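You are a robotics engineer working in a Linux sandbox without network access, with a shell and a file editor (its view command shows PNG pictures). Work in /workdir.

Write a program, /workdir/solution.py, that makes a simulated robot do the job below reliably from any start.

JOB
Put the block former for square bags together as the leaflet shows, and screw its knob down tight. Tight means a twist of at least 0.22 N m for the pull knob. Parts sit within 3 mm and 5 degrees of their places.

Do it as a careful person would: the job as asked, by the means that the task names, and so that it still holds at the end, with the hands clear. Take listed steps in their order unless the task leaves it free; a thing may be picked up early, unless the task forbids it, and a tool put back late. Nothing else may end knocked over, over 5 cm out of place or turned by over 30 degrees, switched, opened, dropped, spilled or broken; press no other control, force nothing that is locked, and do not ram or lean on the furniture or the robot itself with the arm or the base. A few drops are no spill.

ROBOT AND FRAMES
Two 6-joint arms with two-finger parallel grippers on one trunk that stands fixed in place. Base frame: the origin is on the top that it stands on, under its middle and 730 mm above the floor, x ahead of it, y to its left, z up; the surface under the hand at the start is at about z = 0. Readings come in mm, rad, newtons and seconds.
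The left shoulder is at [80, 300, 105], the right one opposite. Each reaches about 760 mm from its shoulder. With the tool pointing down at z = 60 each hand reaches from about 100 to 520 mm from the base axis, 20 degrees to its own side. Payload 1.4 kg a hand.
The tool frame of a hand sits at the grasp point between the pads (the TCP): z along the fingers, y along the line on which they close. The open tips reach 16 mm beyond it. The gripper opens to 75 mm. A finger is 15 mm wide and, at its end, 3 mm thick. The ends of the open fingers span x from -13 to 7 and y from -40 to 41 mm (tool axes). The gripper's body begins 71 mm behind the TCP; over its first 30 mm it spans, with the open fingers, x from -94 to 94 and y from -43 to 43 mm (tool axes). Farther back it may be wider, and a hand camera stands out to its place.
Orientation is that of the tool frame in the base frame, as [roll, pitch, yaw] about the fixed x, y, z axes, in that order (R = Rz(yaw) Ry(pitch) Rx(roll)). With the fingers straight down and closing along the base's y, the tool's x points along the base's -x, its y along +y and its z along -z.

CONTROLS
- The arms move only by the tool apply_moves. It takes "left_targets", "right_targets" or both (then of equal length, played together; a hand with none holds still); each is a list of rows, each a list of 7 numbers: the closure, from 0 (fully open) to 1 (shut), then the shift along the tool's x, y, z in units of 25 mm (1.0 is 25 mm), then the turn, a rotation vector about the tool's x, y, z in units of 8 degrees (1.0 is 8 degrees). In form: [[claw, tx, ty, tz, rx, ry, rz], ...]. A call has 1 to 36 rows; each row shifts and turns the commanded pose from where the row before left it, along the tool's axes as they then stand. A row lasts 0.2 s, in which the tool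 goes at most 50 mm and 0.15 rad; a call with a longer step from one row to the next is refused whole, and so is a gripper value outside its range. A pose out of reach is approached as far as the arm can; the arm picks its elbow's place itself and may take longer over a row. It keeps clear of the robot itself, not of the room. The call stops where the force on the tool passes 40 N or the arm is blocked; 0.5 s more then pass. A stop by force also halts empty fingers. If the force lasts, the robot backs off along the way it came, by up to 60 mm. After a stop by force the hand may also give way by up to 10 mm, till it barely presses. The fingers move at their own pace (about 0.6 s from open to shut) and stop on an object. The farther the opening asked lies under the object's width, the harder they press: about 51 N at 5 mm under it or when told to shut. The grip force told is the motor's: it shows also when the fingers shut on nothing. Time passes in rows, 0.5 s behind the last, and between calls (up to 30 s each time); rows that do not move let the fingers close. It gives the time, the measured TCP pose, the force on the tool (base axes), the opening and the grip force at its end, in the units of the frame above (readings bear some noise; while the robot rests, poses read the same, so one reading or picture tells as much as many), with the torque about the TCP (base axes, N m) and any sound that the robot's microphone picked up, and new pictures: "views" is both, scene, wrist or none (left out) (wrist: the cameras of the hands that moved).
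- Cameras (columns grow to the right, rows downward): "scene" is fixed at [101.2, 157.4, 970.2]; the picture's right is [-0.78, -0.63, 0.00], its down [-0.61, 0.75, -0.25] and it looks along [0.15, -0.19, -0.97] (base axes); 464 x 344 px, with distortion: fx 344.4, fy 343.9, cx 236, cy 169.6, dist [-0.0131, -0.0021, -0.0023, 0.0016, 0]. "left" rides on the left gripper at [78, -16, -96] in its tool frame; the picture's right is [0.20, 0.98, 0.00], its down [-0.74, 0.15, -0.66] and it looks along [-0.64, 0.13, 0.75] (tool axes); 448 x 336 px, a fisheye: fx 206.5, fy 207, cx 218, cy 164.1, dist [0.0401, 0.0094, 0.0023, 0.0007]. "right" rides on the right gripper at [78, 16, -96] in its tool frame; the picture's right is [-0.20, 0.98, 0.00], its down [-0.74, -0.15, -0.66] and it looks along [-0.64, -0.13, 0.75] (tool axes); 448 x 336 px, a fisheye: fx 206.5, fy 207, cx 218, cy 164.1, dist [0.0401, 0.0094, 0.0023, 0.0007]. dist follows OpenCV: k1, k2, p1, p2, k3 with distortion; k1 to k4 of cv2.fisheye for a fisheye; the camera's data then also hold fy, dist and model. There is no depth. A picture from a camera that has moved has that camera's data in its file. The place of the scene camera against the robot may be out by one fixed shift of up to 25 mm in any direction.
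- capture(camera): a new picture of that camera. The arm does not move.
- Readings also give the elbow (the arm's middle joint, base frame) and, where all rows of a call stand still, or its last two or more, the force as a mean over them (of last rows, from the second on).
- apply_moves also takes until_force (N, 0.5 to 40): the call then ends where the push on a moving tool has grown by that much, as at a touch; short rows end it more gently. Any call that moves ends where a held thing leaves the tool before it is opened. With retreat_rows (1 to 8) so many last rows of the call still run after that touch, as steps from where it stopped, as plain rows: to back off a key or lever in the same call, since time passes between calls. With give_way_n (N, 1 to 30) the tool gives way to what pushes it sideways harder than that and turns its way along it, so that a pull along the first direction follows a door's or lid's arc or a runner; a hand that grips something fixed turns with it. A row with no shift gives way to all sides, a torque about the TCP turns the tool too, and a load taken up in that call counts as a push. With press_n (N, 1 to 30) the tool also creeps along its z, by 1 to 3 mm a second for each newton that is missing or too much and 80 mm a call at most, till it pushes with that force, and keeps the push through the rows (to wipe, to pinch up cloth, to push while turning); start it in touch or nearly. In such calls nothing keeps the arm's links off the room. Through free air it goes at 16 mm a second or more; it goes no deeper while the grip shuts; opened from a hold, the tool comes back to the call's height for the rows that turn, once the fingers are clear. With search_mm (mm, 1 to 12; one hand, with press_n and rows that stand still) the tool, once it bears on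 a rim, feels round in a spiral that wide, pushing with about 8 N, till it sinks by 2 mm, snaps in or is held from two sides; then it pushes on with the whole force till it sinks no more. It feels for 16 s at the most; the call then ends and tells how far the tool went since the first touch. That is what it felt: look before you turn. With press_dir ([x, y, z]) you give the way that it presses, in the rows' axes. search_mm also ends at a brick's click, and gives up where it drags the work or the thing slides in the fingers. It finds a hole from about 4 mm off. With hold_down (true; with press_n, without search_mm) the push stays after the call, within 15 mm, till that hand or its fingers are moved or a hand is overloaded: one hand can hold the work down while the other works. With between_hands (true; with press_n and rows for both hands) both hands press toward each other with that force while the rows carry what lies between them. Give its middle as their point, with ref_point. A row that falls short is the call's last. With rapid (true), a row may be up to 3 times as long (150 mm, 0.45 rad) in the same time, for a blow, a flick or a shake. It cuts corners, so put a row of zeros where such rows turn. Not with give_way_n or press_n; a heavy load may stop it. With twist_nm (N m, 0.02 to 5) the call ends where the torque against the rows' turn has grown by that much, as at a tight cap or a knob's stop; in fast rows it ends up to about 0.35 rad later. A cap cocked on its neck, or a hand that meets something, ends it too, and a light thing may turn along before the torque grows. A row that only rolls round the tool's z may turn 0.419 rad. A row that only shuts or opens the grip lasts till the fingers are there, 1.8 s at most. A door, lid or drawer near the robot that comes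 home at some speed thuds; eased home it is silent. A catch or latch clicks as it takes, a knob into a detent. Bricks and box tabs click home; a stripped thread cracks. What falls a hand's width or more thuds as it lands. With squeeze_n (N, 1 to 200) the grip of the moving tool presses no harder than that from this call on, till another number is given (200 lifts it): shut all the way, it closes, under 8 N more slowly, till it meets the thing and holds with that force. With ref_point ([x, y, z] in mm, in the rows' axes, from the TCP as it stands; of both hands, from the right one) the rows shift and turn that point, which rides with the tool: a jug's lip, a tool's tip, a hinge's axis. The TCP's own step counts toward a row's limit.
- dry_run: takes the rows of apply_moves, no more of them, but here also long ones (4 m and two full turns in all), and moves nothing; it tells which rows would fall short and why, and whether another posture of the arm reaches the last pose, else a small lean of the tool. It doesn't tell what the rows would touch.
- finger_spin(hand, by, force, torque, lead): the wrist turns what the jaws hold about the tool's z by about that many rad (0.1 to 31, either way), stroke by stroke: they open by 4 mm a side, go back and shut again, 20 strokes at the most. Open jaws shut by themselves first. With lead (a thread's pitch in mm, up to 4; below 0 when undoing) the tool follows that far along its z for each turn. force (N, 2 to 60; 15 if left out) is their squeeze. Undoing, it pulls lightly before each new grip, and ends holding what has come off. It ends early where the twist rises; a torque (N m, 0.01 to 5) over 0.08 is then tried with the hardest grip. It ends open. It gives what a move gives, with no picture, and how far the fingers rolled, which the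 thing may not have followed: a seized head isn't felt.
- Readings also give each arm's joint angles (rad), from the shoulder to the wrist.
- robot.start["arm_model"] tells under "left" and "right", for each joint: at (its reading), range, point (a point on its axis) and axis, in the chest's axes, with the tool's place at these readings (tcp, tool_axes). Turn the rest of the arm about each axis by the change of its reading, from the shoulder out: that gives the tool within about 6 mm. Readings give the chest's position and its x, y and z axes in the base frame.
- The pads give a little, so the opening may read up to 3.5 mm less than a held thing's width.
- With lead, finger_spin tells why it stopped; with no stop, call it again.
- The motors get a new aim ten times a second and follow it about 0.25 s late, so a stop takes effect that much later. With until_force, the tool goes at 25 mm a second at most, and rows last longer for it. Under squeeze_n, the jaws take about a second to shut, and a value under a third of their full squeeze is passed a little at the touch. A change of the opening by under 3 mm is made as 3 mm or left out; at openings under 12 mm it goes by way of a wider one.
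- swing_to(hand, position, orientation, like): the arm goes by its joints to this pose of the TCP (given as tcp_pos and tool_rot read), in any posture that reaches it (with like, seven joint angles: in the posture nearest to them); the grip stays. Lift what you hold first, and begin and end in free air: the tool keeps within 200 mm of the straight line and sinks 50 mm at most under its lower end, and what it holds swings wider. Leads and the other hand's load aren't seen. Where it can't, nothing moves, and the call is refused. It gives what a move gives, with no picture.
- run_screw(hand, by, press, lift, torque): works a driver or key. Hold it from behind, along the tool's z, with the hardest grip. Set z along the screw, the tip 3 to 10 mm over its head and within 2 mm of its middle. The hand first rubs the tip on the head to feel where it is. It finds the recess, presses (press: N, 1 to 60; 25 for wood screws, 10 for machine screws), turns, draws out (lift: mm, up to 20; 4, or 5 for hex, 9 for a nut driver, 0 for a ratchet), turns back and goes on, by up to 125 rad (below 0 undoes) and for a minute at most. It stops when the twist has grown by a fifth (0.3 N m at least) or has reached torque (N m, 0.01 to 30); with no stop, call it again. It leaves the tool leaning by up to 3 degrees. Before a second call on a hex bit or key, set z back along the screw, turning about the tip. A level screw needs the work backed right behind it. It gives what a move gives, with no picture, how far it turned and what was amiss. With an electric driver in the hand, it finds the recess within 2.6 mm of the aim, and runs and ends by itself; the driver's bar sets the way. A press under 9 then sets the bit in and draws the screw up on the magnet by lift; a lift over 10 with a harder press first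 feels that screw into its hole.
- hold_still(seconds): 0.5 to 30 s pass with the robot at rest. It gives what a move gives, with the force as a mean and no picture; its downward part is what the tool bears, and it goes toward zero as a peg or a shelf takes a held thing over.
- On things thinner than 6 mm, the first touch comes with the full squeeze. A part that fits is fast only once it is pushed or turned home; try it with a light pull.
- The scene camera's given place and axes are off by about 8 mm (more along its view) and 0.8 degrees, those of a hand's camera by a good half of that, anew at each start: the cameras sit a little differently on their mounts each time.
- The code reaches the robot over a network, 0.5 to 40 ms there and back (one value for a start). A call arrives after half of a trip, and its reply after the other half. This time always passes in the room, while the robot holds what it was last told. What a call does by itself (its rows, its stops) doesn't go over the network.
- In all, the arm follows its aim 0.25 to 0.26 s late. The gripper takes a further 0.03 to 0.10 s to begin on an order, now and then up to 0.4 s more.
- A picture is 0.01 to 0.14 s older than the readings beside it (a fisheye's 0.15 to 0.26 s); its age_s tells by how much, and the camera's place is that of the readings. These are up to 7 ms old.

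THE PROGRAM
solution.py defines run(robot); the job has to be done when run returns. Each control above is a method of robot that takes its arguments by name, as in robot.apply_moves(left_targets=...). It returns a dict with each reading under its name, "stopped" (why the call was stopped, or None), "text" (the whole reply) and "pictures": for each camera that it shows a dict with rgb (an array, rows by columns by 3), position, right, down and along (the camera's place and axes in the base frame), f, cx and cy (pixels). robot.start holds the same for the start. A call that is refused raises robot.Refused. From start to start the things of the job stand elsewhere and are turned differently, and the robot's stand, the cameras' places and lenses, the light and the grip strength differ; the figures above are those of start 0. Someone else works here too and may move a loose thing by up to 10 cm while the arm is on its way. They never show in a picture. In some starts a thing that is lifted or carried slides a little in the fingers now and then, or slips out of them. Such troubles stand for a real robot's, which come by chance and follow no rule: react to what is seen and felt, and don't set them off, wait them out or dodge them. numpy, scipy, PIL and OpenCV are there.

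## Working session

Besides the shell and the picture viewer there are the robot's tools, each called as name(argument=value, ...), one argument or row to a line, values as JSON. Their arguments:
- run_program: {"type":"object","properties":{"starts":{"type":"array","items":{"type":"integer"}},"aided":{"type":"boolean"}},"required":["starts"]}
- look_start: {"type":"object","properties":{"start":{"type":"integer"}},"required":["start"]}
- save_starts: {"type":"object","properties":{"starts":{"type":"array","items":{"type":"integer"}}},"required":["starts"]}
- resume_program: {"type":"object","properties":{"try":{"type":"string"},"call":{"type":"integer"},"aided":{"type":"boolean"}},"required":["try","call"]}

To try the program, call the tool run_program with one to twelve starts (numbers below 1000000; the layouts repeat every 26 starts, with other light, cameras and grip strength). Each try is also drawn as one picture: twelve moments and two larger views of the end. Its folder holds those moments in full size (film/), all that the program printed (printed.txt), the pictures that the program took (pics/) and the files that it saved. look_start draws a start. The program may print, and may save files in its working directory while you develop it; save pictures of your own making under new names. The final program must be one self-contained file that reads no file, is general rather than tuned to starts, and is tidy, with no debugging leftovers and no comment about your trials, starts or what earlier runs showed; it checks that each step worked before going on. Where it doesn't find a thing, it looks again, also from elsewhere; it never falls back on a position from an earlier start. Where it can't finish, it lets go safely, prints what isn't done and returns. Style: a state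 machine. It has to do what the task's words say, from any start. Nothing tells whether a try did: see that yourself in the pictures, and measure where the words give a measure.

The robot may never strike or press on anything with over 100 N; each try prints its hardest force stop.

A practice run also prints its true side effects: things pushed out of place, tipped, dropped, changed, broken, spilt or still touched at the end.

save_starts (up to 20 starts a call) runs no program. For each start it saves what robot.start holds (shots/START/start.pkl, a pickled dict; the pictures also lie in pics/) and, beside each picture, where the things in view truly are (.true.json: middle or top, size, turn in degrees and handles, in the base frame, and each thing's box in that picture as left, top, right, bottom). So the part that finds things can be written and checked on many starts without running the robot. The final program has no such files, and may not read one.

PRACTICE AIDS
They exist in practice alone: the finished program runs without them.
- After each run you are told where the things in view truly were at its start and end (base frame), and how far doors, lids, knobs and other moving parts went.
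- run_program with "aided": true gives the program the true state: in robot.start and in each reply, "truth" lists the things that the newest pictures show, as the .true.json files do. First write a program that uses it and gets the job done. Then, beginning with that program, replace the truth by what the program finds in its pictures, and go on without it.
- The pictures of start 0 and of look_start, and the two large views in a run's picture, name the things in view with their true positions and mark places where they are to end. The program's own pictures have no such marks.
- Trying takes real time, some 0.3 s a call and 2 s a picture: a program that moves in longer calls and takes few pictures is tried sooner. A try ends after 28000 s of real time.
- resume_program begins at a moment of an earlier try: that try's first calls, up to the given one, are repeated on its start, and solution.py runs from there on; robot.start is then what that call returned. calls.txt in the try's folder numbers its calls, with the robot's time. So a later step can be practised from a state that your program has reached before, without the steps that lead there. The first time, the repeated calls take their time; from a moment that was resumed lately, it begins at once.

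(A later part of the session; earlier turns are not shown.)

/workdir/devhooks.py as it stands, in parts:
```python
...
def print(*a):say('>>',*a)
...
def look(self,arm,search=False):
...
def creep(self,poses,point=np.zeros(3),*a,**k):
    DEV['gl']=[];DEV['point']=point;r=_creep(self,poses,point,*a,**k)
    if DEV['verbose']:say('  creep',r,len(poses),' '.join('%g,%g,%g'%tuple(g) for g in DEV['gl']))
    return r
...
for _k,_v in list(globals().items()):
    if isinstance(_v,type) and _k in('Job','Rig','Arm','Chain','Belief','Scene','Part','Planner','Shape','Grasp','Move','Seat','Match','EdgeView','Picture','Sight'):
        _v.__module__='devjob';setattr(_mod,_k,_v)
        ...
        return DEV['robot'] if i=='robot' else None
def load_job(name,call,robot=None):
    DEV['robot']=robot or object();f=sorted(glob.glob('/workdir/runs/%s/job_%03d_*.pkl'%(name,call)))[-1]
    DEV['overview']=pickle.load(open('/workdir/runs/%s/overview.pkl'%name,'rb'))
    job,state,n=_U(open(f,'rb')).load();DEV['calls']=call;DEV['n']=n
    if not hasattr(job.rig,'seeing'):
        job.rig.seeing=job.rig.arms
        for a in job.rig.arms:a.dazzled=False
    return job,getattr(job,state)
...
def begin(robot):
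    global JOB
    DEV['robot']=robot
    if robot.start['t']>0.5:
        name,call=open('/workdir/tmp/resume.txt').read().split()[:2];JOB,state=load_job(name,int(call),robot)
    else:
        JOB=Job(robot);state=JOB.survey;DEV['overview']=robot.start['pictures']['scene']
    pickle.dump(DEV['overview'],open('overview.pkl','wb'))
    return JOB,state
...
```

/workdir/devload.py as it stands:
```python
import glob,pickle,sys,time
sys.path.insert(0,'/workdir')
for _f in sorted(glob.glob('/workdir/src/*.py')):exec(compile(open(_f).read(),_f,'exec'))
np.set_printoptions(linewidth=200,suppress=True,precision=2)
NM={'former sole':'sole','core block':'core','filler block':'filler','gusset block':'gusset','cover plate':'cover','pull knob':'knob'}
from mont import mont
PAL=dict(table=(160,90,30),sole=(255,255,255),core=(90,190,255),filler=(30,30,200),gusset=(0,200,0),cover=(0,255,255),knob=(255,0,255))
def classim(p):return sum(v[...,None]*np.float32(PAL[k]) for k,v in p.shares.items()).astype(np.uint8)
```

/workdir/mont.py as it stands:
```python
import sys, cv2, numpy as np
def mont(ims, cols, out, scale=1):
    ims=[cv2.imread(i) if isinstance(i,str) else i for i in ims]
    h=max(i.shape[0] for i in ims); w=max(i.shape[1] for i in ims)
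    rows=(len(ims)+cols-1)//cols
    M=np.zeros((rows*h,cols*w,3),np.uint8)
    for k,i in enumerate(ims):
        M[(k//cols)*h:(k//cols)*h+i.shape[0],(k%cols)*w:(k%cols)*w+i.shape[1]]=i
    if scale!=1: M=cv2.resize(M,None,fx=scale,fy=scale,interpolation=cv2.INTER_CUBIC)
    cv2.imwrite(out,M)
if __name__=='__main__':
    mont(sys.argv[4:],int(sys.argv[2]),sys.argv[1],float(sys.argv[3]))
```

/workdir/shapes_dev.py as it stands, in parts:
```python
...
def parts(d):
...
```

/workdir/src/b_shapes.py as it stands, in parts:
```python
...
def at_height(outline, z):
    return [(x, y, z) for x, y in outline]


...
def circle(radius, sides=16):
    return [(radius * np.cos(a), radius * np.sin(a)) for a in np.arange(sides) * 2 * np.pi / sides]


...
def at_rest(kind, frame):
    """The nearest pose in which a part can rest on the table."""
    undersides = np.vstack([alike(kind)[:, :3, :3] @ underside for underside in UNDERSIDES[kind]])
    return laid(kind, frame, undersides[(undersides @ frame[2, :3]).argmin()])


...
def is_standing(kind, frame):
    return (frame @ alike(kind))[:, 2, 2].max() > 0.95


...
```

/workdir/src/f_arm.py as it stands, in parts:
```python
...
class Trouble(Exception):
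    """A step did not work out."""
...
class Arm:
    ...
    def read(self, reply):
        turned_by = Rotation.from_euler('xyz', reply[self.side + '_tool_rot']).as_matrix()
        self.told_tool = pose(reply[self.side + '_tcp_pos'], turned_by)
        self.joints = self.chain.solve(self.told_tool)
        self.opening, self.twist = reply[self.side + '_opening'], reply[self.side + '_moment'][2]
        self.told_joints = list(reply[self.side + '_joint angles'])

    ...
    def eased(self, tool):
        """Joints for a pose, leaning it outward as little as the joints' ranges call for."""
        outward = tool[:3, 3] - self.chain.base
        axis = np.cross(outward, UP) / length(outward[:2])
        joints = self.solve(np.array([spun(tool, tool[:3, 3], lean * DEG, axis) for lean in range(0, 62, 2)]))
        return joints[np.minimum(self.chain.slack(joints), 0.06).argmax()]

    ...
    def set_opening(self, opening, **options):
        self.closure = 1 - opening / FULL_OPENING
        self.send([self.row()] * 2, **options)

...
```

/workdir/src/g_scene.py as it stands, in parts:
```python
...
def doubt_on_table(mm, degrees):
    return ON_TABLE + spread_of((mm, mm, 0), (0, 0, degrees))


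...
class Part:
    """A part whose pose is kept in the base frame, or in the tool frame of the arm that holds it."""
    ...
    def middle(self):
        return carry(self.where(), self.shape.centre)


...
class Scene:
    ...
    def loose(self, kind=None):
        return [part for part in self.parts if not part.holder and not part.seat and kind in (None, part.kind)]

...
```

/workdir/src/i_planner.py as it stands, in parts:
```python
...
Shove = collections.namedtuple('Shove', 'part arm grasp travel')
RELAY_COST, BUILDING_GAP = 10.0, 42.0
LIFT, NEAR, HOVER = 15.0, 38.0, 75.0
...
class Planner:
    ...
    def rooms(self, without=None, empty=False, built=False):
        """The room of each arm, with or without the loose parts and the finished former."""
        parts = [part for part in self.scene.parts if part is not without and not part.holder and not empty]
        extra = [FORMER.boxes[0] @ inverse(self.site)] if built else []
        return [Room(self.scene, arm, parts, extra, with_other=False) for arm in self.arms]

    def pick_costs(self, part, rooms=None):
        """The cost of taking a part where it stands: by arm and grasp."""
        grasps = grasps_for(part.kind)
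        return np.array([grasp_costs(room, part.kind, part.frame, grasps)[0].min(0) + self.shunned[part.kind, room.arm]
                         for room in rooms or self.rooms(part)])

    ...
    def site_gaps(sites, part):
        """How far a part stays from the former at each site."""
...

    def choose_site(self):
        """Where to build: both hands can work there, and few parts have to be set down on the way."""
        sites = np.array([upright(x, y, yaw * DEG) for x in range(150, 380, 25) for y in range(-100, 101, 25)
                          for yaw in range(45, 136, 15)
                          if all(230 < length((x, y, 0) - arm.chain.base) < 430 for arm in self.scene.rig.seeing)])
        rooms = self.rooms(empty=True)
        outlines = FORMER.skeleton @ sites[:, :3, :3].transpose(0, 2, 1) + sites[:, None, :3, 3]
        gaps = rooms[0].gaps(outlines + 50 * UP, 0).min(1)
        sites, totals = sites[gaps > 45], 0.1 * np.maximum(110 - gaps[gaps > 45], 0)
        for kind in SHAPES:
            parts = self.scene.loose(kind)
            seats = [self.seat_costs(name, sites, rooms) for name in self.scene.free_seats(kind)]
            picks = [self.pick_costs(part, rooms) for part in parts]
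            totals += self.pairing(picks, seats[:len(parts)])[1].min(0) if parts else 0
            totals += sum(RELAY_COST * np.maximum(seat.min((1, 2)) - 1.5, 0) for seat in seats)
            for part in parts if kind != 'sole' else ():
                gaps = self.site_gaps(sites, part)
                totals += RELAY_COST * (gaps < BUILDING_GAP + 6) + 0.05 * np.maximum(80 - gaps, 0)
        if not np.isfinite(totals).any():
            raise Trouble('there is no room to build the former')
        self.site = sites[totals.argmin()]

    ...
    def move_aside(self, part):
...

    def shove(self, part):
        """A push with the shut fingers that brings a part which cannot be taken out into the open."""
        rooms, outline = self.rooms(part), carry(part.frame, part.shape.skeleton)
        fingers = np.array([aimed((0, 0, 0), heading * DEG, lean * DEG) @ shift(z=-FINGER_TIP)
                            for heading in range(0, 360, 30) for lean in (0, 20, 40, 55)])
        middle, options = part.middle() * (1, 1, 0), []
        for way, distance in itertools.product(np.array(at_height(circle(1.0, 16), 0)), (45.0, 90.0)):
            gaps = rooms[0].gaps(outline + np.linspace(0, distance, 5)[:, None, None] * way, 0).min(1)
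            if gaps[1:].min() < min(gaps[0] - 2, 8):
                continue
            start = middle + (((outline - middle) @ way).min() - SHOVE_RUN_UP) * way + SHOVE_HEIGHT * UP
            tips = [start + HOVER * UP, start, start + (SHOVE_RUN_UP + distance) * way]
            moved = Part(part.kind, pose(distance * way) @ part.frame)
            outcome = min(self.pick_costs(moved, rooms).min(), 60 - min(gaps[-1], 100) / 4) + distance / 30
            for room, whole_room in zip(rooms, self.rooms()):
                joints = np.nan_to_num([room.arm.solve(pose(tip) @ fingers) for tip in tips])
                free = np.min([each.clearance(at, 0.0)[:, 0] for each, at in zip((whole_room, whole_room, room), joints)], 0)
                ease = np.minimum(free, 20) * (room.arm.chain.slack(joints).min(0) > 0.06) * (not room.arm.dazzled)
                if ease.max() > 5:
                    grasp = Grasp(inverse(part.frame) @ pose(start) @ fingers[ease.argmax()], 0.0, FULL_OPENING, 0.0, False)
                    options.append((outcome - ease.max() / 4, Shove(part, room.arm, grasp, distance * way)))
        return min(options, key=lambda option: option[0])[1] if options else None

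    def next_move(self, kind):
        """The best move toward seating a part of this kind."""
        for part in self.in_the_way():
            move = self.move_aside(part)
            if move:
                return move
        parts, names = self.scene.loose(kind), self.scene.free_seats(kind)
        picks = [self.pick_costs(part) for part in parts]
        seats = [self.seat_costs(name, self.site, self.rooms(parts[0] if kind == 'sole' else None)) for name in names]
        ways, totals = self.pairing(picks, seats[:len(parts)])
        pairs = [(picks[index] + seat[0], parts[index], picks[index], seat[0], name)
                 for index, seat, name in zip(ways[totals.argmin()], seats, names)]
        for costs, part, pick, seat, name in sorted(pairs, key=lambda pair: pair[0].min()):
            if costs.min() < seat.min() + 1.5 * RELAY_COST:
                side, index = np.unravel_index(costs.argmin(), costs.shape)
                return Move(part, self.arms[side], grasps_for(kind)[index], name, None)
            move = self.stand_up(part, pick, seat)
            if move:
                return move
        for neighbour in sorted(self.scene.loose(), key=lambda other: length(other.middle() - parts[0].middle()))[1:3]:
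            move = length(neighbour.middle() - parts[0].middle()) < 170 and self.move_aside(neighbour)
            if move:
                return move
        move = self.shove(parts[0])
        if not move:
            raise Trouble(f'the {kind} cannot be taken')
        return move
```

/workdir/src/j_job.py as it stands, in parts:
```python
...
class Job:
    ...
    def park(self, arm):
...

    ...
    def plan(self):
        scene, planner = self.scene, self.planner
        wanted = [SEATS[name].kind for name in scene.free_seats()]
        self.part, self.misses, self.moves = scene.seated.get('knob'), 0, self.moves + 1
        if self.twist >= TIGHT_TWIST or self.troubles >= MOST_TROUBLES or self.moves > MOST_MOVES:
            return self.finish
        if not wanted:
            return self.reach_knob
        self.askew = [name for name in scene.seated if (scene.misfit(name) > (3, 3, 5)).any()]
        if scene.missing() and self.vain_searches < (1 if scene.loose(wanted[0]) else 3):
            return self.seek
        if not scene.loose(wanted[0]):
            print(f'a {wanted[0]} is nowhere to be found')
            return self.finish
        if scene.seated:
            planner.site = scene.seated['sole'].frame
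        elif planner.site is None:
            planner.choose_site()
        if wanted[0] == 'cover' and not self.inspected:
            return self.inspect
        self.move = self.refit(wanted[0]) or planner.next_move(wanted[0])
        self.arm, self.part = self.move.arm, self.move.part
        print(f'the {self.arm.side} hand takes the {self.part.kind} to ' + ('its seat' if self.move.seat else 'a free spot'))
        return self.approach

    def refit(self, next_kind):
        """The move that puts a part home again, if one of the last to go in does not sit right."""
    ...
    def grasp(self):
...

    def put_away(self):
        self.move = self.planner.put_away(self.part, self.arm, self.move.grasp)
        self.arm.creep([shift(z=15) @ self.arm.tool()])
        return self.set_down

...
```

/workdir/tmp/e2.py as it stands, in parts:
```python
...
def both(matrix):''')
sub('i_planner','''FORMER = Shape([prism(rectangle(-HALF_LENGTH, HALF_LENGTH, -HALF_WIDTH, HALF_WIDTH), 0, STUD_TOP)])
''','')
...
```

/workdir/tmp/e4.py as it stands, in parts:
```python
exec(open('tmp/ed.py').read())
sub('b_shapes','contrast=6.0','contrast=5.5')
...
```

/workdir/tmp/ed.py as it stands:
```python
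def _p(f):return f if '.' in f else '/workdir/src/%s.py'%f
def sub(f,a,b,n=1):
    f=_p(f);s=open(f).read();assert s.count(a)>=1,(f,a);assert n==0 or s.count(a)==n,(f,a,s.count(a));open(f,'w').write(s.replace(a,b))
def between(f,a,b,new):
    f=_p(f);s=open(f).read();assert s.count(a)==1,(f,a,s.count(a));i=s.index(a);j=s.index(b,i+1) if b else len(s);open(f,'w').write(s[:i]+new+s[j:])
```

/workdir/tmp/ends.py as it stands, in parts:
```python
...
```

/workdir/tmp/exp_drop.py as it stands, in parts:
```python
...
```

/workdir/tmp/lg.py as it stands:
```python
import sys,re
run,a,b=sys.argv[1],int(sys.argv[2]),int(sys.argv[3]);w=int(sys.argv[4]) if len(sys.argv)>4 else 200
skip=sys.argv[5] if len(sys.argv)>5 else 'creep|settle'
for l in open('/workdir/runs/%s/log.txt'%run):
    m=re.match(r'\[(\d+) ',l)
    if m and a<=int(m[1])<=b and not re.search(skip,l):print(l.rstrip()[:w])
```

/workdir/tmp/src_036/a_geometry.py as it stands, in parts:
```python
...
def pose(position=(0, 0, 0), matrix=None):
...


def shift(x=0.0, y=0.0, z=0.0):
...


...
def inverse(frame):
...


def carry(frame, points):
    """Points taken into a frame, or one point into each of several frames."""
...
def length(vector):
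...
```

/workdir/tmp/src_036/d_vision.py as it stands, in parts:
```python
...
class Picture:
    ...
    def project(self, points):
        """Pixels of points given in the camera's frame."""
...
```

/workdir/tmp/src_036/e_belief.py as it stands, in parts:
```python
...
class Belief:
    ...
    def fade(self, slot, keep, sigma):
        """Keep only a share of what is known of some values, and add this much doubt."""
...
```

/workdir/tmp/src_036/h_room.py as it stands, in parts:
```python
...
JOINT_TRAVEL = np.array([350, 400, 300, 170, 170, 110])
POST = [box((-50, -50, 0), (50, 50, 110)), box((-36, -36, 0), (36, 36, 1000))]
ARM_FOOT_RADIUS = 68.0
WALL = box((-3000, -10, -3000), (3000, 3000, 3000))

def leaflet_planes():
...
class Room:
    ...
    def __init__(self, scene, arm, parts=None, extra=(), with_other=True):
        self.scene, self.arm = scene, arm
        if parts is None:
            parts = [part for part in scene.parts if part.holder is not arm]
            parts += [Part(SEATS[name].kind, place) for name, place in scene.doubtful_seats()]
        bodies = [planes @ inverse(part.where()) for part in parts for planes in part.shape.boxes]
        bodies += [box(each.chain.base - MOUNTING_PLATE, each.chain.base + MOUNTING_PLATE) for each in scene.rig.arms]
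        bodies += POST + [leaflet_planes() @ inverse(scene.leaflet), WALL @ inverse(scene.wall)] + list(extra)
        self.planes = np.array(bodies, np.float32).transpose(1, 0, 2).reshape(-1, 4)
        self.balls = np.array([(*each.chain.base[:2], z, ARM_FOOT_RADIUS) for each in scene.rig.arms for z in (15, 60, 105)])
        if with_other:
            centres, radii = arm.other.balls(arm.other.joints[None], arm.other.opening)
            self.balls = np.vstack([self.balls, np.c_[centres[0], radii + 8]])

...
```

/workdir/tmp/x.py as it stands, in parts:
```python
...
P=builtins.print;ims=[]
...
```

```bash
cd /workdir && python3 - <<'E'
from PIL import Image
import json,glob,numpy as np
exec(open('/workdir/devload.py').read())
# draw circles round the post's foot in a hand picture that shows it
import pickle
out=[]
for n in (30,31):
    d=pickle.load(open('runs/036_start123/look_%03d.pkl'%n,'rb'));p=Picture(d['pic'],d['cast']);im=cv2.resize(np.ascontiguousarray(d['pic']['rgb'][...,::-1]),None,fx=5,fy=5,interpolation=cv2.INTER_CUBIC)
    for r,z,c in((50,0,(0,255,0)),(50,40,(0,255,0)),(36,110,(0,0,255)),(36,200,(0,0,255))):
        for x in p.project(carry(inverse(d['camera']),np.array(at_height(circle(r,60),z)))):cv2.circle(im,tuple(int(c_*5+2) for c_ in x),2,c,-1)
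    x=(p.project(carry(inverse(d['camera']),np.array([0,0,80.])))*5).astype(int);im=np.pad(im,((300,300),(300,300),(0,0)));out.append(im[x[1]:x[1]+600,x[0]:x[0]+600])
cv2.imwrite('tmp/m.png',np.hstack(out))
E
```

```text
(no output)
```

View /workdir/tmp/m.png

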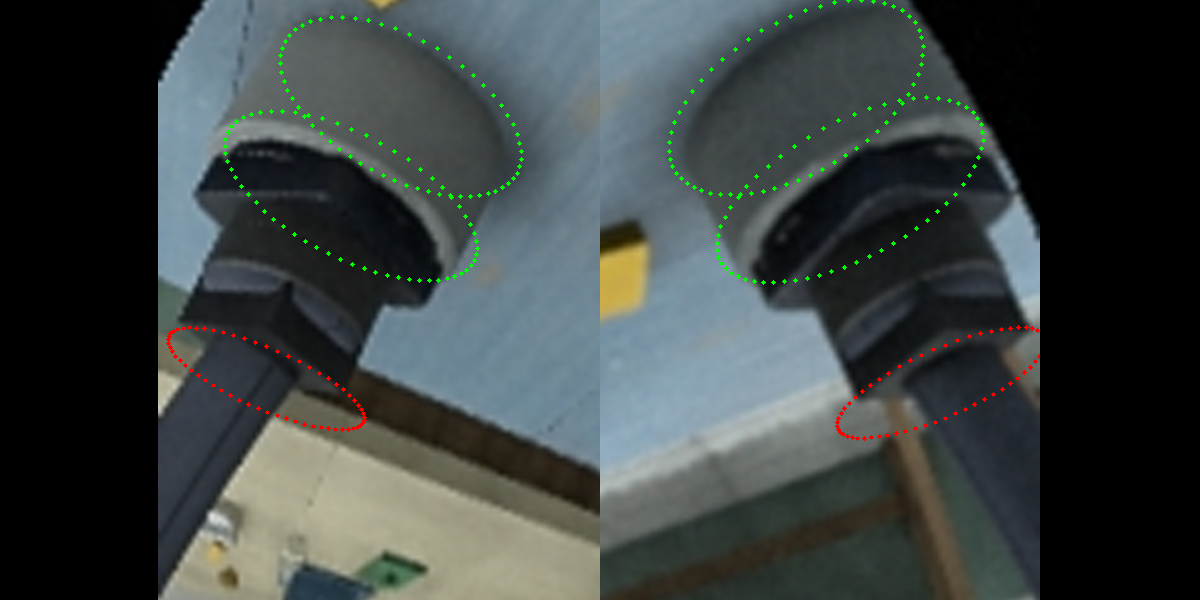

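```bash
cd /workdir && python3 - <<'E'
exec(open('tmp/ed.py').read())
sub('h_room',"""POST = [box((-50, -50, 0), (50, 50, 110)), box((-36, -36, 0), (36, 36, 1000))]
ARM_FOOT_RADIUS = 68.0
""","""POST = box((-36, -36, 0), (36, 36, 1000))
POST_FOOT_RADIUS, ARM_FOOT_RADIUS = 53.0, 68.0
""")
sub('h_room',"bodies += POST + [leaflet_planes()","bodies += [POST, leaflet_planes()")
sub('h_room',"""        self.balls = np.array([(*each.chain.base[:2], z, ARM_FOOT_RADIUS) for each in scene.rig.arms for z in (15, 60, 105)])
""","""        feet = [(*each.chain.base[:2], z, ARM_FOOT_RADIUS) for each in scene.rig.arms for z in (15, 60, 105)]
        self.balls = np.array(feet + [(0, 0, z, POST_FOOT_RADIUS) for z in (10, 40, 70)])
""")
sub('i_planner',"""                totals += RELAY_COST * (gaps < BUILDING_GAP + 6) + 0.05 * np.maximum(80 - gaps, 0)
""","""                totals += RELAY_COST * (gaps < BUILDING_GAP + 6) + 0.05 * np.maximum(80 - gaps, 0)
                totals += np.maximum(RESCUE_GAP - gaps, 0) * (not is_standing(kind, part.frame))
""")
sub('i_planner',"RELAY_COST, BUILDING_GAP = 10.0, 42.0","RELAY_COST, BUILDING_GAP, RESCUE_GAP = 10.0, 42.0, 120.0")
between('i_planner',"        for neighbour in sorted(",None,'''        return self.make_room(parts[0])

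    def make_room(self, part):
        """A part cannot be taken: move a neighbour or the bare sole out of the way, or else shove it."""
        for neighbour in sorted(self.scene.loose(), key=lambda other: length(other.middle() - part.middle()))[1:3]:
            move = length(neighbour.middle() - part.middle()) < 170 and self.move_aside(neighbour)
            if move:
                return move
        if list(self.scene.seated) == ['sole'] and self.site_gaps([self.site], part)[0] < RESCUE_GAP / 2:
            self.scene.seated.pop('sole').seat = None
            self.choose_site()
            return self.next_move('sole')
        move = self.shove(part)
        if not move:
            raise Trouble(f'the {part.kind} cannot be taken')
        return move
''')
open('tmp/x.py','a').write('''    if 'sole' not in sc.seated:
        so=sc.loose('sole')[0];P('   site',pl.site[:2,3],'was',so.frame[:2,3].round());so.frame=pl.site;so.seat='sole';sc.seated['sole']=so
        try:
            m=pl.next_move(kind);P('  ',type(m).__name__,m.part.kind,m.arm.side,m[-1].round() if type(m) is Shove else '')
            if type(m) is Shove:P(pl.pick_costs(Part(kind,pose(m.travel)@part.frame),pl.rooms(part)).min(1))
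        except Trouble as e:P('  ',e)
''')
E
OMP_NUM_THREADS=1 python3 tmp/x.py | tail -12
```

```text
036_start121 [453.  72.  13.] up [ 1.  0. -0.] len [0.95 0.32] picks [4 0] [('filler', [259.0, 76.0]), ('sole', [278.0, 45.0]), ('gusset', [307.0, -2.0]), ('core', [277.0, 45.0]), ('filler', [296.0, 16.0])]
  shove right [17. 42.  0.] [425.   6.  24.] [ 0.17  0.3  -0.94] then [7.67  inf] 0.3s
   Move gusset left
036_start119 [73. 88. 25.] up [-0. -1.  0.] len [-0.83 -0.56] picks [0 0] [('sole', [151.0, 75.0])]
   Move gusset left
   site [300.  25.] was [151.  75.]
   Move gusset left 
036_start116 [ 62. -46.  25.] up [-0. -1.  0.] len [-0.5  -0.87] picks [0 0] [('sole', [146.0, -55.0])]
   Move sole left
   site [250.  75.] was [146. -55.]
   Shove core left [-17. -42.   0.]
[ inf 7.74]
```

```bash
cd /workdir && grep -n "def shove\|def make_room\|POST_FOOT\|RESCUE_GAP\|Shove" src/*.py | cut -c1-150; ls runs | tail -3; cat solution.py; wc -c tmp/exp.py
```

```text
src/h_room.py:7:POST_FOOT_RADIUS, ARM_FOOT_RADIUS = 53.0, 68.0
src/h_room.py:30:        self.balls = np.array(feet + [(0, 0, z, POST_FOOT_RADIUS) for z in (10, 40, 70)])
src/i_planner.py:6:Shove = collections.namedtuple('Shove', 'part arm grasp travel')
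src/i_planner.py:7:RELAY_COST, BUILDING_GAP, RESCUE_GAP = 10.0, 42.0, 120.0
src/i_planner.py:150:                totals += np.maximum(RESCUE_GAP - gaps, 0) * (not is_standing(kind, part.frame))
src/i_planner.py:232:    def shove(self, part):
src/i_planner.py:252:                    options.append((outcome - ease.max() / 4, Shove(part, room.arm, grasp, distance * way)))
src/i_planner.py:276:    def make_room(self, part):
src/i_planner.py:282:        if list(self.scene.seated) == ['sole'] and self.site_gaps([self.site], part)[0] < RESCUE_GAP / 2:
036_start124
036_start125
038_start114
exec(open('/workdir/devload.py').read())
exec(open('/workdir/devhooks.py').read())
exec(open('/workdir/tmp/exp.py').read())
0 tmp/exp.py
```

```bash
cd /workdir && python3 - <<'E'
exec(open('tmp/ed.py').read())
sub('i_planner',"0.0, FULL_OPENING, 0.0, False)","0.0, 0.0, 0.0, False)")
sub('j_job',"""        self.arm, self.part = self.move.arm, self.move.part
""","""        self.arm, self.part = self.move.arm, self.move.part
        if isinstance(self.move, Shove):
            print(f'the {self.arm.side} hand shoves the {self.part.kind} into the open')
            return self.shove
""")
sub('j_job',"""    def put_away(self):
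""",'''    def shove(self):
        """Set the shut fingers down behind a part and push it over the table."""
        arm, part, travel = self.arm, self.part, self.move.travel
        self.park(arm.other)
        arm.set_opening(0.0)
        self.travel(arm, arm.eased(shift(z=HOVER) @ part.frame @ self.move.grasp.tool))
        self.scene.look(arm)
        start, way = part.frame @ self.move.grasp.tool, travel / length(travel)
        if not arm.creep([shift(z=height) @ start for height in (50, 30, 15, 5, 0)], give=7.0):
            raise Trouble(f'the hand met something on its way behind the {part.kind}')
        arm.creep([pose(share * (travel + SHOVE_RUN_UP * way)) @ start for share in np.arange(1, 7) / 6], give=10.0)
        tool = arm.tool()
        part.frame = at_rest(part.kind, pose(tool[:3, 3] - start[:3, 3] - SHOVE_RUN_UP * way) @ part.frame)
        self.rig.belief.fade(part.slot, 0, doubt_on_table(15, 15))
        arm.creep([pose(height * UP - 8 * way) @ tool for height in (5, 40, HOVER)])
        return self.review

    def put_away(self):
''')
sub('devhooks.py',"'Grasp','Move',","'Grasp','Move','Shove',")
E
head -3 runs/036_start116/calls.txt | cut -c1-150; grep -c . runs/036_start116/calls.txt; grep -c dry_run runs/036_start116/calls.txt; cut -d' ' -f1-4 runs/036_start116/calls.txt | awk '{print $2}' | sort | uniq -c | sort -rn | head -4; grep "^\[236 " runs/036_start116/log.txt | cut -c1-100; grep "^\[91 " runs/036_start119/log.txt | cut -c1-100; ls runs/036_start122 | grep job_336;ls runs/036_start123 | grep job_203
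```

```text
1 4.4 s apply_moves
2 8.0 s apply_moves
3 8.9 s apply_moves
289
8
      1 98.3
      1 97.5
      1 96.2
      1 94.6
[236 t510]   FORGET core [145.  71.  50.] None
[236 t510] look 50 l sol= s0.74 c0.82 u1, NEW cor[62, -46, 25] up[-0.0, -1.0, 0.0] s0.73 c0.68 r392 
[236 t510]   FORGET core [145.  71.  50.] None
[236 t510] STATE plan
[236 t510] >> plan: the core cannot be taken
[236 t510] STATE recover
[236 t510] STATE seek
[91 t205] look 23 l kno s0.85 c0.90 u2, sol= s0.87 c0.87 u3, NEW cor[73, 88, 25] up[-0.0, -1.0, 0.0]
[91 t205]   FORGET core [214. 163.  50.] None
[91 t205] STATE plan
[91 t205] >> plan: the core cannot be taken
[91 t205] STATE recover
[91 t205] STATE seek
job_336_061_plan.pkl
job_336_062_seek.pkl
job_203_032_plan.pkl
job_203_033_seek.pkl
```

```bash
cd /workdir && python3 - <<'E'
exec(open('tmp/ed.py').read())
sub('devhooks.py',"def load_job(name,call,robot=None):","def load_job(name,call,robot=None,st='*'):")
sub('devhooks.py',"job_%03d_*.pkl'%(name,call)))[-1]","job_%03d_*_%s.pkl'%(name,call,st)))[-1 if st=='*' else 0]")
sub('devhooks.py',"name,call=open('/workdir/tmp/resume.txt').read().split()[:2];JOB,state=load_job(name,int(call),robot)","name,call,st=open('/workdir/tmp/resume.txt').read().split()[:3];JOB,state=load_job(name,int(call),robot,st)")
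E
cat > tmp/res.py <<'E'
import sys
run,call,st=sys.argv[1:4];open('/workdir/tmp/resume.txt','w').write(' '.join(sys.argv[1:4]))
L=[l.split() for l in open('/workdir/runs/%s/calls.txt'%run) if 'dry_run' not in l and l[0].isdigit()]
print(run,L[int(call)-1])
E
python3 tmp/res.py 036_start119 91 plan; python3 tmp/res.py 036_start122 336 seek; python3 tmp/res.py 036_start123 203 seek;  python3 tmp/res.py 036_start116 236 plan
```

```text
036_start119 ['93', '205.4', 's', 'apply_moves']
036_start122 ['346', '760.9', 's', 'apply_moves']
036_start123 ['207', '371.7', 's', 'apply_moves']
036_start116 ['244', '510.5', 's', 'apply_moves']
```

```bash
cd /workdir && cat > tmp/exp_stop.py <<'E'
_plan=Job.plan
def plan(self):
    DEV.setdefault('n0',len(self.scene.seated))
    return None if len(self.scene.seated)>DEV['n0'] else _plan(self)
Job.plan=plan
E
cp tmp/exp_stop.py tmp/exp.py
```

```text
(no output)
```

resume_program(
  try="036_start116",
  call=244,
  aided=true,
)

```text
start 116: the program ran to its end; ended at 740 s after 120 calls; force stops 0; side effects: bf core was dropped, not set down; picture: runs/039_start116/film.png
truly, at the start (base frame, mm): former sole middle [332.0, 498.0, 63.0], turned 119.0 degrees; core block middle [338.0, 153.0, 50.0], turned 17.0 degrees; filler block middle [538.0, 319.0, 50.0], turned 16.0 degrees; gusset block middle [373.0, 239.0, 50.0], turned -52.0 degrees; filler block middle [254.0, 48.0, 50.0], turned -129.0 degrees; gusset block middle [428.0, 116.0, 50.0], turned -172.0 degrees; cover plate middle [232.0, 304.0, 6.0], turned 110.0 degrees; pull knob middle [421.0, 307.0, 18.0], turned 83.0 degrees; leaflet middle [609.0, 39.0, 133.0], turned -131.0 degrees
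truly, at the end (base frame, mm): former sole middle [259.0, 71.0, 63.0], turned -90.0 degrees; core block middle [259.0, 71.0, 56.0], turned -90.0 degrees; gusset block middle [373.0, 239.0, 50.0], turned -52.0 degrees; filler block middle [357.0, 20.0, 50.0], turned -30.0 degrees; gusset block middle [428.0, 116.0, 50.0], turned -172.0 degrees; cover plate middle [232.0, 304.0, 6.0], turned 110.0 degrees; pull knob middle [421.0, 307.0, 18.0], turned 83.0 degrees; leaflet middle [609.0, 39.0, 133.0], turned -131.0 degrees
```

```bash
cd /workdir && python3 tmp/lg.py 039_start116 0 999 170 'settle|STATE|fil\*|cor\*' | head -40; python3 tmp/res.py 036_start122 336 seek
```

```text
[236 t0] >> the left hand takes the sole to its seat
[239 t519] look 51 l cor s0.89 c0.94 u1, sol s0.82 c0.96 u2
[241 t527]   creep True 2 1.1,1.1,1.9 -2.5,-0,1.7
[242 t528] look 52 l cor s0.88 c0.93 u8, sol s0.81 c0.94 u4, fil s0.87 c0.92 u2
[246 t533]   creep True 4 0.8,-0.2,0.9 -0.2,0.1,-0.4 0.9,0.5,0.6 1.9,0.3,-0.8
[249 t537]   creep True 2 -0.8,5.4,-3.3 0.2,1.4,-0.1
[250 t538] look 53 l cor s0.90 c0.94 u11, sol* s0.88 c0.96 u0
[252 t543] look 54 l sol* s0.88 c0.96 u0, gus s0.77 c0.97 u3, fil s0.89 c0.94 u0
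[255 t547]   creep True 3 -3.5,3.8,-4 -2.4,3.2,2 -0.9,1.7,-1.8
[256 t548]   creep True 1 1.1,-0.7,2
[260 t553] look 55 l sol= s0.84 c0.96 u2, gus s0.80 c0.97 u2
[260 t553]   MISFIT  | TRUE
[260 t553] >> the right hand shoves the core into the open
[264 t569] look 56 r cor s0.80 c0.80 u3, sol= s0.95 c0.97 u1
[269 t576]   creep True 5 -0.3,2.7,3.9 -0.5,2.6,4 0.2,2.7,1.9 0.1,1.8,1.3 -1.3,-0.2,0.5
[275 t584]   creep True 6 0.6,1.9,-0.9 2.1,3,1.2 1.7,2,0.1 0,1.8,1.9 -0.2,0.9,0.4 0,1.8,-0.3
[278 t589]   creep True 3 0.6,0.3,0.1 0.8,1,0.2 0.1,-0,-0.4
[280 t595] look 57 r sol= s0.69 c0.89 u0
[280 t595] >> plan: the core cannot be taken
[282 t602] look 58 r sol= s0.67 c0.93 u1
[282 t602] >> plan: the core cannot be taken
[284 t609] look 59 r sol= s0.90 c0.78 u6
[284 t609] >> the right hand takes the core to a free spot
[287 t624]   FIND_FORMER False [ -7.99  -2.04  -0.     0.01  -0.   -15.82]
[287 t624] look 60 r cor s0.78 c0.73 u2, sol= FAIL s0.74 c-0.19 u2, sol= FAIL s0.72 c-0.19 u12
[289 t630]   creep True 2 3.5,-2.2,-0.4 1.4,-2.4,-0.1
[290 t631]   FIND_FORMER False [0. 0. 0. 0. 0. 0.]
[290 t631] look 61 r cor s0.75 c0.68 u1, sol= FAIL s0.69 c-0.80 u7
[294 t636]   creep True 4 1,-1.1,-0.8 -1,0.1,0.4 1.1,-0.6,-1.4 0.5,-0.3,0
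[297 t640]   creep True 2 -0.4,-0.6,-2 -0.4,-0.7,0.7
[304 t656]   creep True 3 2.1,0.5,-5.6 0.7,0,-2.3 -1.3,0.4,-0.9
[305 t657]   creep True 1 -0.8,0.5,4.6
[309 t662] look 64 r cor s0.85 c0.79 u2, sol= s0.87 c0.88 u1
[309 t662]   MISFIT  | TRUE
[309 t662] >> the left hand takes the core to its seat
[313 t678] look 65 l cor s0.89 c0.91 u2
[315 t686]   creep True 2 -0.3,-0.8,-0.3 -0.3,-0.1,-0.1
[316 t687] look 66 l cor s0.86 c0.89 u2
[320 t692]   creep True 4 -0.5,0.4,0.8 0.1,0.7,-0.2 -0.3,-0.5,0.2 -1.6,-0.2,-0.2
[323 t696]   creep True 2 0.4,0.1,1.4 0.3,0.1,-0.5
036_start122 ['346', '760.9', 's', 'apply_moves']
```

resume_program(
  try="036_start122",
  call=346,
  aided=true,
)

```text
start 122: the program ran to its end; ended at 1000 s after 131 calls; force stops 0; side effects: bf plate was dropped, not set down; bf filler1 was dropped, not set down; bf core was dropped, not set down; picture: runs/040_start122/film.png
truly, at the start (base frame, mm): former sole middle [185.0, 40.0, 63.0], turned -103.0 degrees; core block middle [283.0, 173.0, 50.0], turned 82.0 degrees; filler block middle [436.0, 235.0, 50.0], turned -133.0 degrees; gusset block middle [299.0, 351.0, 50.0], turned 158.0 degrees; filler block middle [303.0, 82.0, 50.0], turned -48.0 degrees; gusset block middle [437.0, 89.0, 50.0], turned -19.0 degrees; cover plate middle [406.0, -38.0, 6.0], turned 102.0 degrees; pull knob middle [170.0, 268.0, 18.0], turned 98.0 degrees; leaflet middle [636.0, 202.0, 133.0], turned -97.0 degrees
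truly, at the end (base frame, mm): former sole middle [233.0, -27.0, 63.0], turned -46.0 degrees; core block middle [233.0, -27.0, 56.0], turned -46.0 degrees; filler block middle [208.0, -2.0, 56.0], turned 134.0 degrees; gusset block middle [299.0, 351.0, 50.0], turned 158.0 degrees; filler block middle [257.0, -52.0, 56.0], turned -46.0 degrees; gusset block middle [278.0, 96.0, 50.0], turned -121.0 degrees; cover plate middle [397.0, -32.0, 6.0], turned 95.0 degrees; pull knob middle [170.0, 268.0, 18.0], turned 98.0 degrees
```

```bash
cd /workdir && cp tmp/exp_drop.py tmp/exp.py
```

```text
(no output)
```

run_program(
  starts=[126,127,128,129,130,131,132,133,134,135,136,137],
  aided=true,
)

```text
start 126: the program ran to its end; ended at 1172 s after 626 calls; force stops 0; side effects: none; picture: runs/041_start126/film.png
truly, at the start (base frame, mm): former sole middle [135.0, 43.0, 63.0], turned 140.0 degrees; core block middle [376.0, 303.0, 50.0], turned -68.0 degrees; filler block middle [298.0, -42.0, 50.0], turned 118.0 degrees; gusset block middle [396.0, 0.0, 50.0], turned 107.0 degrees; filler block middle [332.0, 172.0, 50.0], turned 31.0 degrees; gusset block middle [457.0, -82.0, 50.0], turned 92.0 degrees; cover plate middle [281.0, -164.0, 6.0], turned -2.0 degrees; pull knob middle [262.0, 84.0, 18.0], turned -111.0 degrees; leaflet middle [639.0, -18.0, 133.0], turned -93.0 degrees; banded white bag stack middle [660.0, 610.0, 19.0], turned 2.0 degrees
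truly, at the end (base frame, mm): former sole middle [166.0, 25.0, 63.0], turned 84.0 degrees; core block middle [166.0, 24.0, 56.0], turned -96.0 degrees; filler block middle [169.0, 59.0, 56.0], turned 84.0 degrees; gusset block middle [160.0, -32.0, 56.0], turned -96.0 degrees; filler block middle [162.0, -11.0, 56.0], turned -96.0 degrees; gusset block middle [171.0, 80.0, 56.0], turned 84.0 degrees; cover plate middle [166.0, 25.0, 112.0], turned 84.0 degrees; pull knob middle [166.0, 25.0, 135.0], turned 124.0 degrees

start 127: the program ran to its end; ended at 643 s after 180 calls; force stops 0; side effects: none; picture: runs/041_start127/film.png
truly, at the start (base frame, mm): former sole middle [457.0, -149.0, 63.0], turned 110.0 degrees; core block middle [449.0, 142.0, 50.0], turned -168.0 degrees; filler block middle [172.0, 187.0, 50.0], turned -126.0 degrees; gusset block middle [368.0, 210.0, 50.0], turned 119.0 degrees; filler block middle [212.0, -174.0, 50.0], turned -119.0 degrees; gusset block middle [357.0, -226.0, 50.0], turned -102.0 degrees; cover plate middle [283.0, -343.0, 6.0], turned -147.0 degrees; pull knob middle [207.0, 126.0, 18.0], turned -90.0 degrees; leaflet middle [660.0, 56.0, 133.0], turned -93.0 degrees; banded white bag stack middle [660.0, 510.0, 19.0], turned 2.0 degrees
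truly, at the end (base frame, mm): former sole middle [513.0, 27.0, 17.0], turned 126.0 degrees; core block middle [449.0, 142.0, 50.0], turned -168.0 degrees; filler block middle [172.0, 187.0, 50.0], turned -126.0 degrees; gusset block middle [368.0, 210.0, 50.0], turned 119.0 degrees; filler block middle [212.0, -174.0, 50.0], turned -119.0 degrees; gusset block middle [357.0, -226.0, 50.0], turned -102.0 degrees; cover plate middle [283.0, -343.0, 6.0], turned -147.0 degrees; pull knob middle [207.0, 126.0, 18.0], turned -90.0 degrees

start 128: the program ran to its end; ended at 1417 s after 762 calls; force stops 0; side effects: bf core was dropped, not set down; bf filler1 was dropped, not set down; bf cheek1 was dropped, not set down; picture: runs/041_start128/film.png
truly, at the start (base frame, mm): former sole middle [323.0, -29.0, 63.0], turned -76.0 degrees; core block middle [469.0, -213.0, 50.0], turned -29.0 degrees; filler block middle [220.0, 39.0, 50.0], turned -96.0 degrees; gusset block middle [245.0, -137.0, 50.0], turned 11.0 degrees; filler block middle [368.0, -347.0, 50.0], turned -127.0 degrees; gusset block middle [524.0, -354.0, 50.0], turned -59.0 degrees; cover plate middle [523.0, -481.0, 6.0], turned 60.0 degrees; pull knob middle [377.0, -243.0, 18.0], turned 103.0 degrees; banded white bag stack middle [247.0, 474.0, 19.0], turned 47.0 degrees; leaflet middle [699.0, -9.0, 133.0], turned -40.0 degrees
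truly, at the end (base frame, mm): former sole middle [211.0, 19.0, 63.0], turned -85.0 degrees; core block middle [211.0, 19.0, 56.0], turned -85.0 degrees; filler block middle [214.0, -17.0, 56.0], turned -86.0 degrees; gusset block middle [206.0, 77.0, 56.0], turned 94.0 degrees; filler block middle [208.0, 55.0, 56.0], turned 95.0 degrees; gusset block middle [215.0, -38.0, 56.0], turned -86.0 degrees; cover plate middle [211.0, 18.0, 112.0], turned 95.0 degrees; pull knob middle [211.0, 19.0, 135.0], turned 3.0 degrees; banded white bag stack middle [247.0, 474.0, 19.0], turned 47.0 degrees

start 129: the program ran to its end; ended at 1563 s after 815 calls; force stops 0; side effects: bf filler0 was dropped, not set down; bf core was dropped, not set down; picture: runs/041_start129/film.png
truly, at the start (base frame, mm): former sole middle [383.0, -16.0, 63.0], turned -166.0 degrees; core block middle [655.0, 75.0, 50.0], turned -142.0 degrees; filler block middle [385.0, 170.0, 50.0], turned 33.0 degrees; gusset block middle [484.0, -149.0, 50.0], turned -69.0 degrees; filler block middle [260.0, -122.0, 50.0], turned 89.0 degrees; gusset block middle [117.0, -81.0, 50.0], turned -176.0 degrees; cover plate middle [245.0, 86.0, 6.0], turned 3.0 degrees; pull knob middle [455.0, 140.0, 18.0], turned 154.0 degrees; leaflet middle [479.0, -334.0, 133.0], turned -177.0 degrees
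truly, at the end (base frame, mm): former sole middle [269.0, 41.0, 63.0], turned 111.0 degrees; core block middle [268.0, 40.0, 56.0], turned 111.0 degrees; filler block middle [281.0, 7.0, 56.0], turned -69.0 degrees; gusset block middle [288.0, -12.0, 56.0], turned -69.0 degrees; filler block middle [256.0, 73.0, 56.0], turned 111.0 degrees; gusset block middle [249.0, 93.0, 56.0], turned 111.0 degrees; cover plate middle [269.0, 41.0, 112.0], turned -69.0 degrees; pull knob middle [269.0, 41.0, 135.0], turned -17.0 degrees; leaflet middle [479.0, -334.0, 133.0], turned -177.0 degrees

start 130: the program ran to its end; ended at 1143 s after 295 calls; force stops 0; side effects: none; picture: runs/041_start130/film.png
truly, at the start (base frame, mm): former sole middle [186.0, -58.0, 63.0], turned -83.0 degrees; core block middle [280.0, -177.0, 50.0], turned 150.0 degrees; filler block middle [274.0, 230.0, 50.0], turned 112.0 degrees; gusset block middle [350.0, 202.0, 50.0], turned -175.0 degrees; filler block middle [291.0, -5.0, 50.0], turned 29.0 degrees; gusset block middle [366.0, -283.0, 50.0], turned -76.0 degrees; cover plate middle [475.0, -171.0, 6.0], turned -176.0 degrees; pull knob middle [493.0, 184.0, 18.0], turned 100.0 degrees; banded white bag stack middle [660.0, 510.0, 19.0], turned 2.0 degrees; leaflet middle [661.0, -37.0, 133.0], turned -89.0 degrees
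truly, at the end (base frame, mm): former sole middle [515.0, 18.0, 23.0], turned -84.0 degrees; core block middle [280.0, -177.0, 50.0], turned 150.0 degrees; filler block middle [274.0, 230.0, 50.0], turned 112.0 degrees; gusset block middle [350.0, 202.0, 50.0], turned -175.0 degrees; filler block middle [341.0, 19.0, 16.0], turned -54.0 degrees; gusset block middle [366.0, -283.0, 50.0], turned -76.0 degrees; cover plate middle [475.0, -171.0, 6.0], turned -176.0 degrees; pull knob middle [493.0, 184.0, 18.0], turned 100.0 degrees

start 131: the program ran to its end; ended at 1584 s after 834 calls; force stops 0; side effects: none; picture: runs/041_start131/film.png
truly, at the start (base frame, mm): former sole middle [173.0, 105.0, 63.0], turned 174.0 degrees; core block middle [401.0, 120.0, 50.0], turned 24.0 degrees; filler block middle [403.0, 223.0, 50.0], turned 172.0 degrees; gusset block middle [279.0, -47.0, 50.0], turned 28.0 degrees; filler block middle [319.0, -398.0, 50.0], turned 147.0 degrees; gusset block middle [477.0, -175.0, 50.0], turned -38.0 degrees; cover plate middle [140.0, -147.0, 6.0], turned 70.0 degrees; pull knob middle [174.0, 189.0, 18.0], turned 37.0 degrees; banded white bag stack middle [660.0, 510.0, 19.0], turned 2.0 degrees; leaflet middle [649.0, -30.0, 133.0], turned -91.0 degrees
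truly, at the end (base frame, mm): former sole middle [146.0, 56.0, 63.0], turned 90.0 degrees; core block middle [146.0, 56.0, 56.0], turned 88.0 degrees; filler block middle [148.0, 92.0, 56.0], turned 87.0 degrees; gusset block middle [149.0, 113.0, 56.0], turned 87.0 degrees; filler block middle [145.0, 21.0, 56.0], turned -90.0 degrees; gusset block middle [146.0, -1.0, 56.0], turned -90.0 degrees; cover plate middle [146.0, 56.0, 112.0], turned 89.0 degrees; pull knob middle [146.0, 56.0, 135.0], turned 17.0 degrees

start 132: the program ran to its end; ended at 1333 s after 704 calls; force stops 0; side effects: bf filler1 was dropped, not set down; bf filler0 was dropped, not set down; picture: runs/041_start132/film.png
truly, at the start (base frame, mm): former sole middle [191.0, 156.0, 63.0], turned -27.0 degrees; core block middle [384.0, 253.0, 50.0], turned 25.0 degrees; filler block middle [411.0, 116.0, 50.0], turned 104.0 degrees; gusset block middle [247.0, 298.0, 50.0], turned -151.0 degrees; filler block middle [228.0, -114.0, 50.0], turned -30.0 degrees; gusset block middle [260.0, -285.0, 50.0], turned -116.0 degrees; cover plate middle [359.0, -178.0, 6.0], turned 63.0 degrees; pull knob middle [473.0, 289.0, 18.0], turned 164.0 degrees; leaflet middle [650.0, 63.0, 133.0], turned -84.0 degrees; banded white bag stack middle [660.0, 610.0, 19.0], turned 2.0 degrees
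truly, at the end (base frame, mm): former sole middle [285.0, 50.0, 63.0], turned -76.0 degrees; core block middle [285.0, 50.0, 56.0], turned -76.0 degrees; filler block middle [276.0, 84.0, 56.0], turned 104.0 degrees; gusset block middle [271.0, 105.0, 56.0], turned 104.0 degrees; filler block middle [293.0, 16.0, 56.0], turned -76.0 degrees; gusset block middle [298.0, -4.0, 56.0], turned -76.0 degrees; cover plate middle [285.0, 50.0, 112.0], turned 104.0 degrees; pull knob middle [285.0, 50.0, 135.0], turned 62.0 degrees

start 133: the program ran to its end; ended at 1567 s after 829 calls; force stops 0; side effects: none; picture: runs/041_start133/film.png
truly, at the start (base frame, mm): former sole middle [254.0, 3.0, 63.0], turned -18.0 degrees; core block middle [398.0, -4.0, 50.0], turned -68.0 degrees; filler block middle [342.0, 177.0, 50.0], turned -178.0 degrees; gusset block middle [132.0, 117.0, 50.0], turned 110.0 degrees; filler block middle [465.0, -77.0, 50.0], turned -86.0 degrees; gusset block middle [118.0, -27.0, 50.0], turned 120.0 degrees; cover plate middle [357.0, -166.0, 6.0], turned 167.0 degrees; pull knob middle [363.0, 88.0, 18.0], turned 10.0 degrees; leaflet middle [637.0, 156.0, 133.0], turned -94.0 degrees; banded white bag stack middle [660.0, 610.0, 19.0], turned 2.0 degrees
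truly, at the end (base frame, mm): former sole middle [259.0, -2.0, 63.0], turned -85.0 degrees; core block middle [259.0, -3.0, 56.0], turned -84.0 degrees; filler block middle [255.0, 32.0, 56.0], turned 96.0 degrees; gusset block middle [253.0, 53.0, 56.0], turned 96.0 degrees; filler block middle [263.0, -39.0, 56.0], turned -84.0 degrees; gusset block middle [265.0, -60.0, 56.0], turned -85.0 degrees; cover plate middle [259.0, -3.0, 112.0], turned -85.0 degrees; pull knob middle [259.0, -2.0, 135.0], turned 22.0 degrees

start 134: the program ran to its end; ended at 1533 s after 797 calls; force stops 0; side effects: bf core was dropped, not set down; bf cheek0 was dropped, not set down; picture: runs/041_start134/film.png
truly, at the start (base frame, mm): former sole middle [307.0, -340.0, 63.0], turned -62.0 degrees; core block middle [557.0, -250.0, 50.0], turned 105.0 degrees; filler block middle [308.0, -59.0, 50.0], turned -49.0 degrees; gusset block middle [279.0, 73.0, 50.0], turned -15.0 degrees; filler block middle [568.0, -370.0, 50.0], turned -119.0 degrees; gusset block middle [371.0, -480.0, 50.0], turned -103.0 degrees; cover plate middle [344.0, -180.0, 6.0], turned -34.0 degrees; pull knob middle [175.0, -6.0, 18.0], turned -175.0 degrees; banded white bag stack middle [247.0, 474.0, 19.0], turned 47.0 degrees; leaflet middle [617.0, 82.0, 133.0], turned -43.0 degrees
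truly, at the end (base frame, mm): former sole middle [173.0, 32.0, 63.0], turned 89.0 degrees; core block middle [173.0, 33.0, 56.0], turned 89.0 degrees; filler block middle [174.0, 68.0, 56.0], turned 89.0 degrees; gusset block middle [174.0, 89.0, 56.0], turned 90.0 degrees; filler block middle [172.0, -2.0, 56.0], turned -91.0 degrees; gusset block middle [172.0, -23.0, 56.0], turned -91.0 degrees; cover plate middle [173.0, 32.0, 112.0], turned 89.0 degrees; pull knob middle [173.0, 32.0, 135.0], turned 99.0 degrees; banded white bag stack middle [247.0, 474.0, 19.0], turned 47.0 degrees

start 135: the program ran to its end; ended at 1501 s after 762 calls; force stops 0; side effects: none; picture: runs/041_start135/film.png
truly, at the start (base frame, mm): former sole middle [394.0, 232.0, 63.0], turned 166.0 degrees; core block middle [512.0, 483.0, 50.0], turned -18.0 degrees; filler block middle [397.0, 457.0, 50.0], turned -154.0 degrees; gusset block middle [309.0, 93.0, 50.0], turned -106.0 degrees; filler block middle [13.0, 136.0, 50.0], turned -71.0 degrees; gusset block middle [215.0, 1.0, 50.0], turned 39.0 degrees; cover plate middle [190.0, 214.0, 6.0], turned 16.0 degrees; pull knob middle [535.0, 240.0, 18.0], turned -104.0 degrees; leaflet middle [538.0, -15.0, 133.0], turned -141.0 degrees
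truly, at the end (base frame, mm): former sole middle [186.0, 11.0, 63.0], turned 86.0 degrees; core block middle [186.0, 11.0, 56.0], turned -94.0 degrees; filler block middle [188.0, 46.0, 56.0], turned 86.0 degrees; gusset block middle [190.0, 67.0, 56.0], turned 86.0 degrees; filler block middle [184.0, -25.0, 56.0], turned -94.0 degrees; gusset block middle [182.0, -46.0, 56.0], turned -94.0 degrees; cover plate middle [186.0, 11.0, 112.0], turned -94.0 degrees; pull knob middle [186.0, 11.0, 135.0], turned 45.0 degrees

start 136: the program ran to its end; ended at 1276 s after 666 calls; force stops 0; side effects: none; picture: runs/041_start136/film.png
truly, at the start (base frame, mm): former sole middle [276.0, 100.0, 63.0], turned -83.0 degrees; core block middle [219.0, 271.0, 50.0], turned 22.0 degrees; filler block middle [478.0, 319.0, 50.0], turned -157.0 degrees; gusset block middle [380.0, 10.0, 50.0], turned 9.0 degrees; filler block middle [291.0, -207.0, 50.0], turned -86.0 degrees; gusset block middle [361.0, -324.0, 50.0], turned -7.0 degrees; cover plate middle [180.0, -85.0, 6.0], turned -131.0 degrees; pull knob middle [204.0, 92.0, 18.0], turned -8.0 degrees; banded white bag stack middle [660.0, 510.0, 19.0], turned 2.0 degrees; leaflet middle [653.0, -20.0, 133.0], turned -89.0 degrees
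truly, at the end (base frame, mm): former sole middle [229.0, -45.0, 63.0], turned -79.0 degrees; core block middle [229.0, -45.0, 56.0], turned -79.0 degrees; filler block middle [222.0, -10.0, 56.0], turned 100.0 degrees; gusset block middle [240.0, -100.0, 56.0], turned -79.0 degrees; filler block middle [235.0, -79.0, 56.0], turned -79.0 degrees; gusset block middle [219.0, 11.0, 56.0], turned 100.0 degrees; cover plate middle [229.0, -45.0, 112.0], turned -79.0 degrees; pull knob middle [229.0, -45.0, 135.0], turned -37.0 degrees

start 137: the program ran to its end; ended at 1028 s after 384 calls; force stops 0; side effects: none; picture: runs/041_start137/film.png
truly, at the start (base frame, mm): former sole middle [468.0, -24.0, 63.0], turned -80.0 degrees; core block middle [208.0, 310.0, 50.0], turned 36.0 degrees; filler block middle [278.0, 200.0, 50.0], turned -82.0 degrees; gusset block middle [331.0, -170.0, 50.0], turned 162.0 degrees; filler block middle [297.0, -75.0, 50.0], turned 6.0 degrees; gusset block middle [167.0, -16.0, 50.0], turned 28.0 degrees; cover plate middle [236.0, -224.0, 6.0], turned 64.0 degrees; pull knob middle [350.0, 60.0, 18.0], turned 111.0 degrees; banded white bag stack middle [660.0, 510.0, 19.0], turned 2.0 degrees; leaflet middle [636.0, -9.0, 133.0], turned -88.0 degrees
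truly, at the end (base frame, mm):
```

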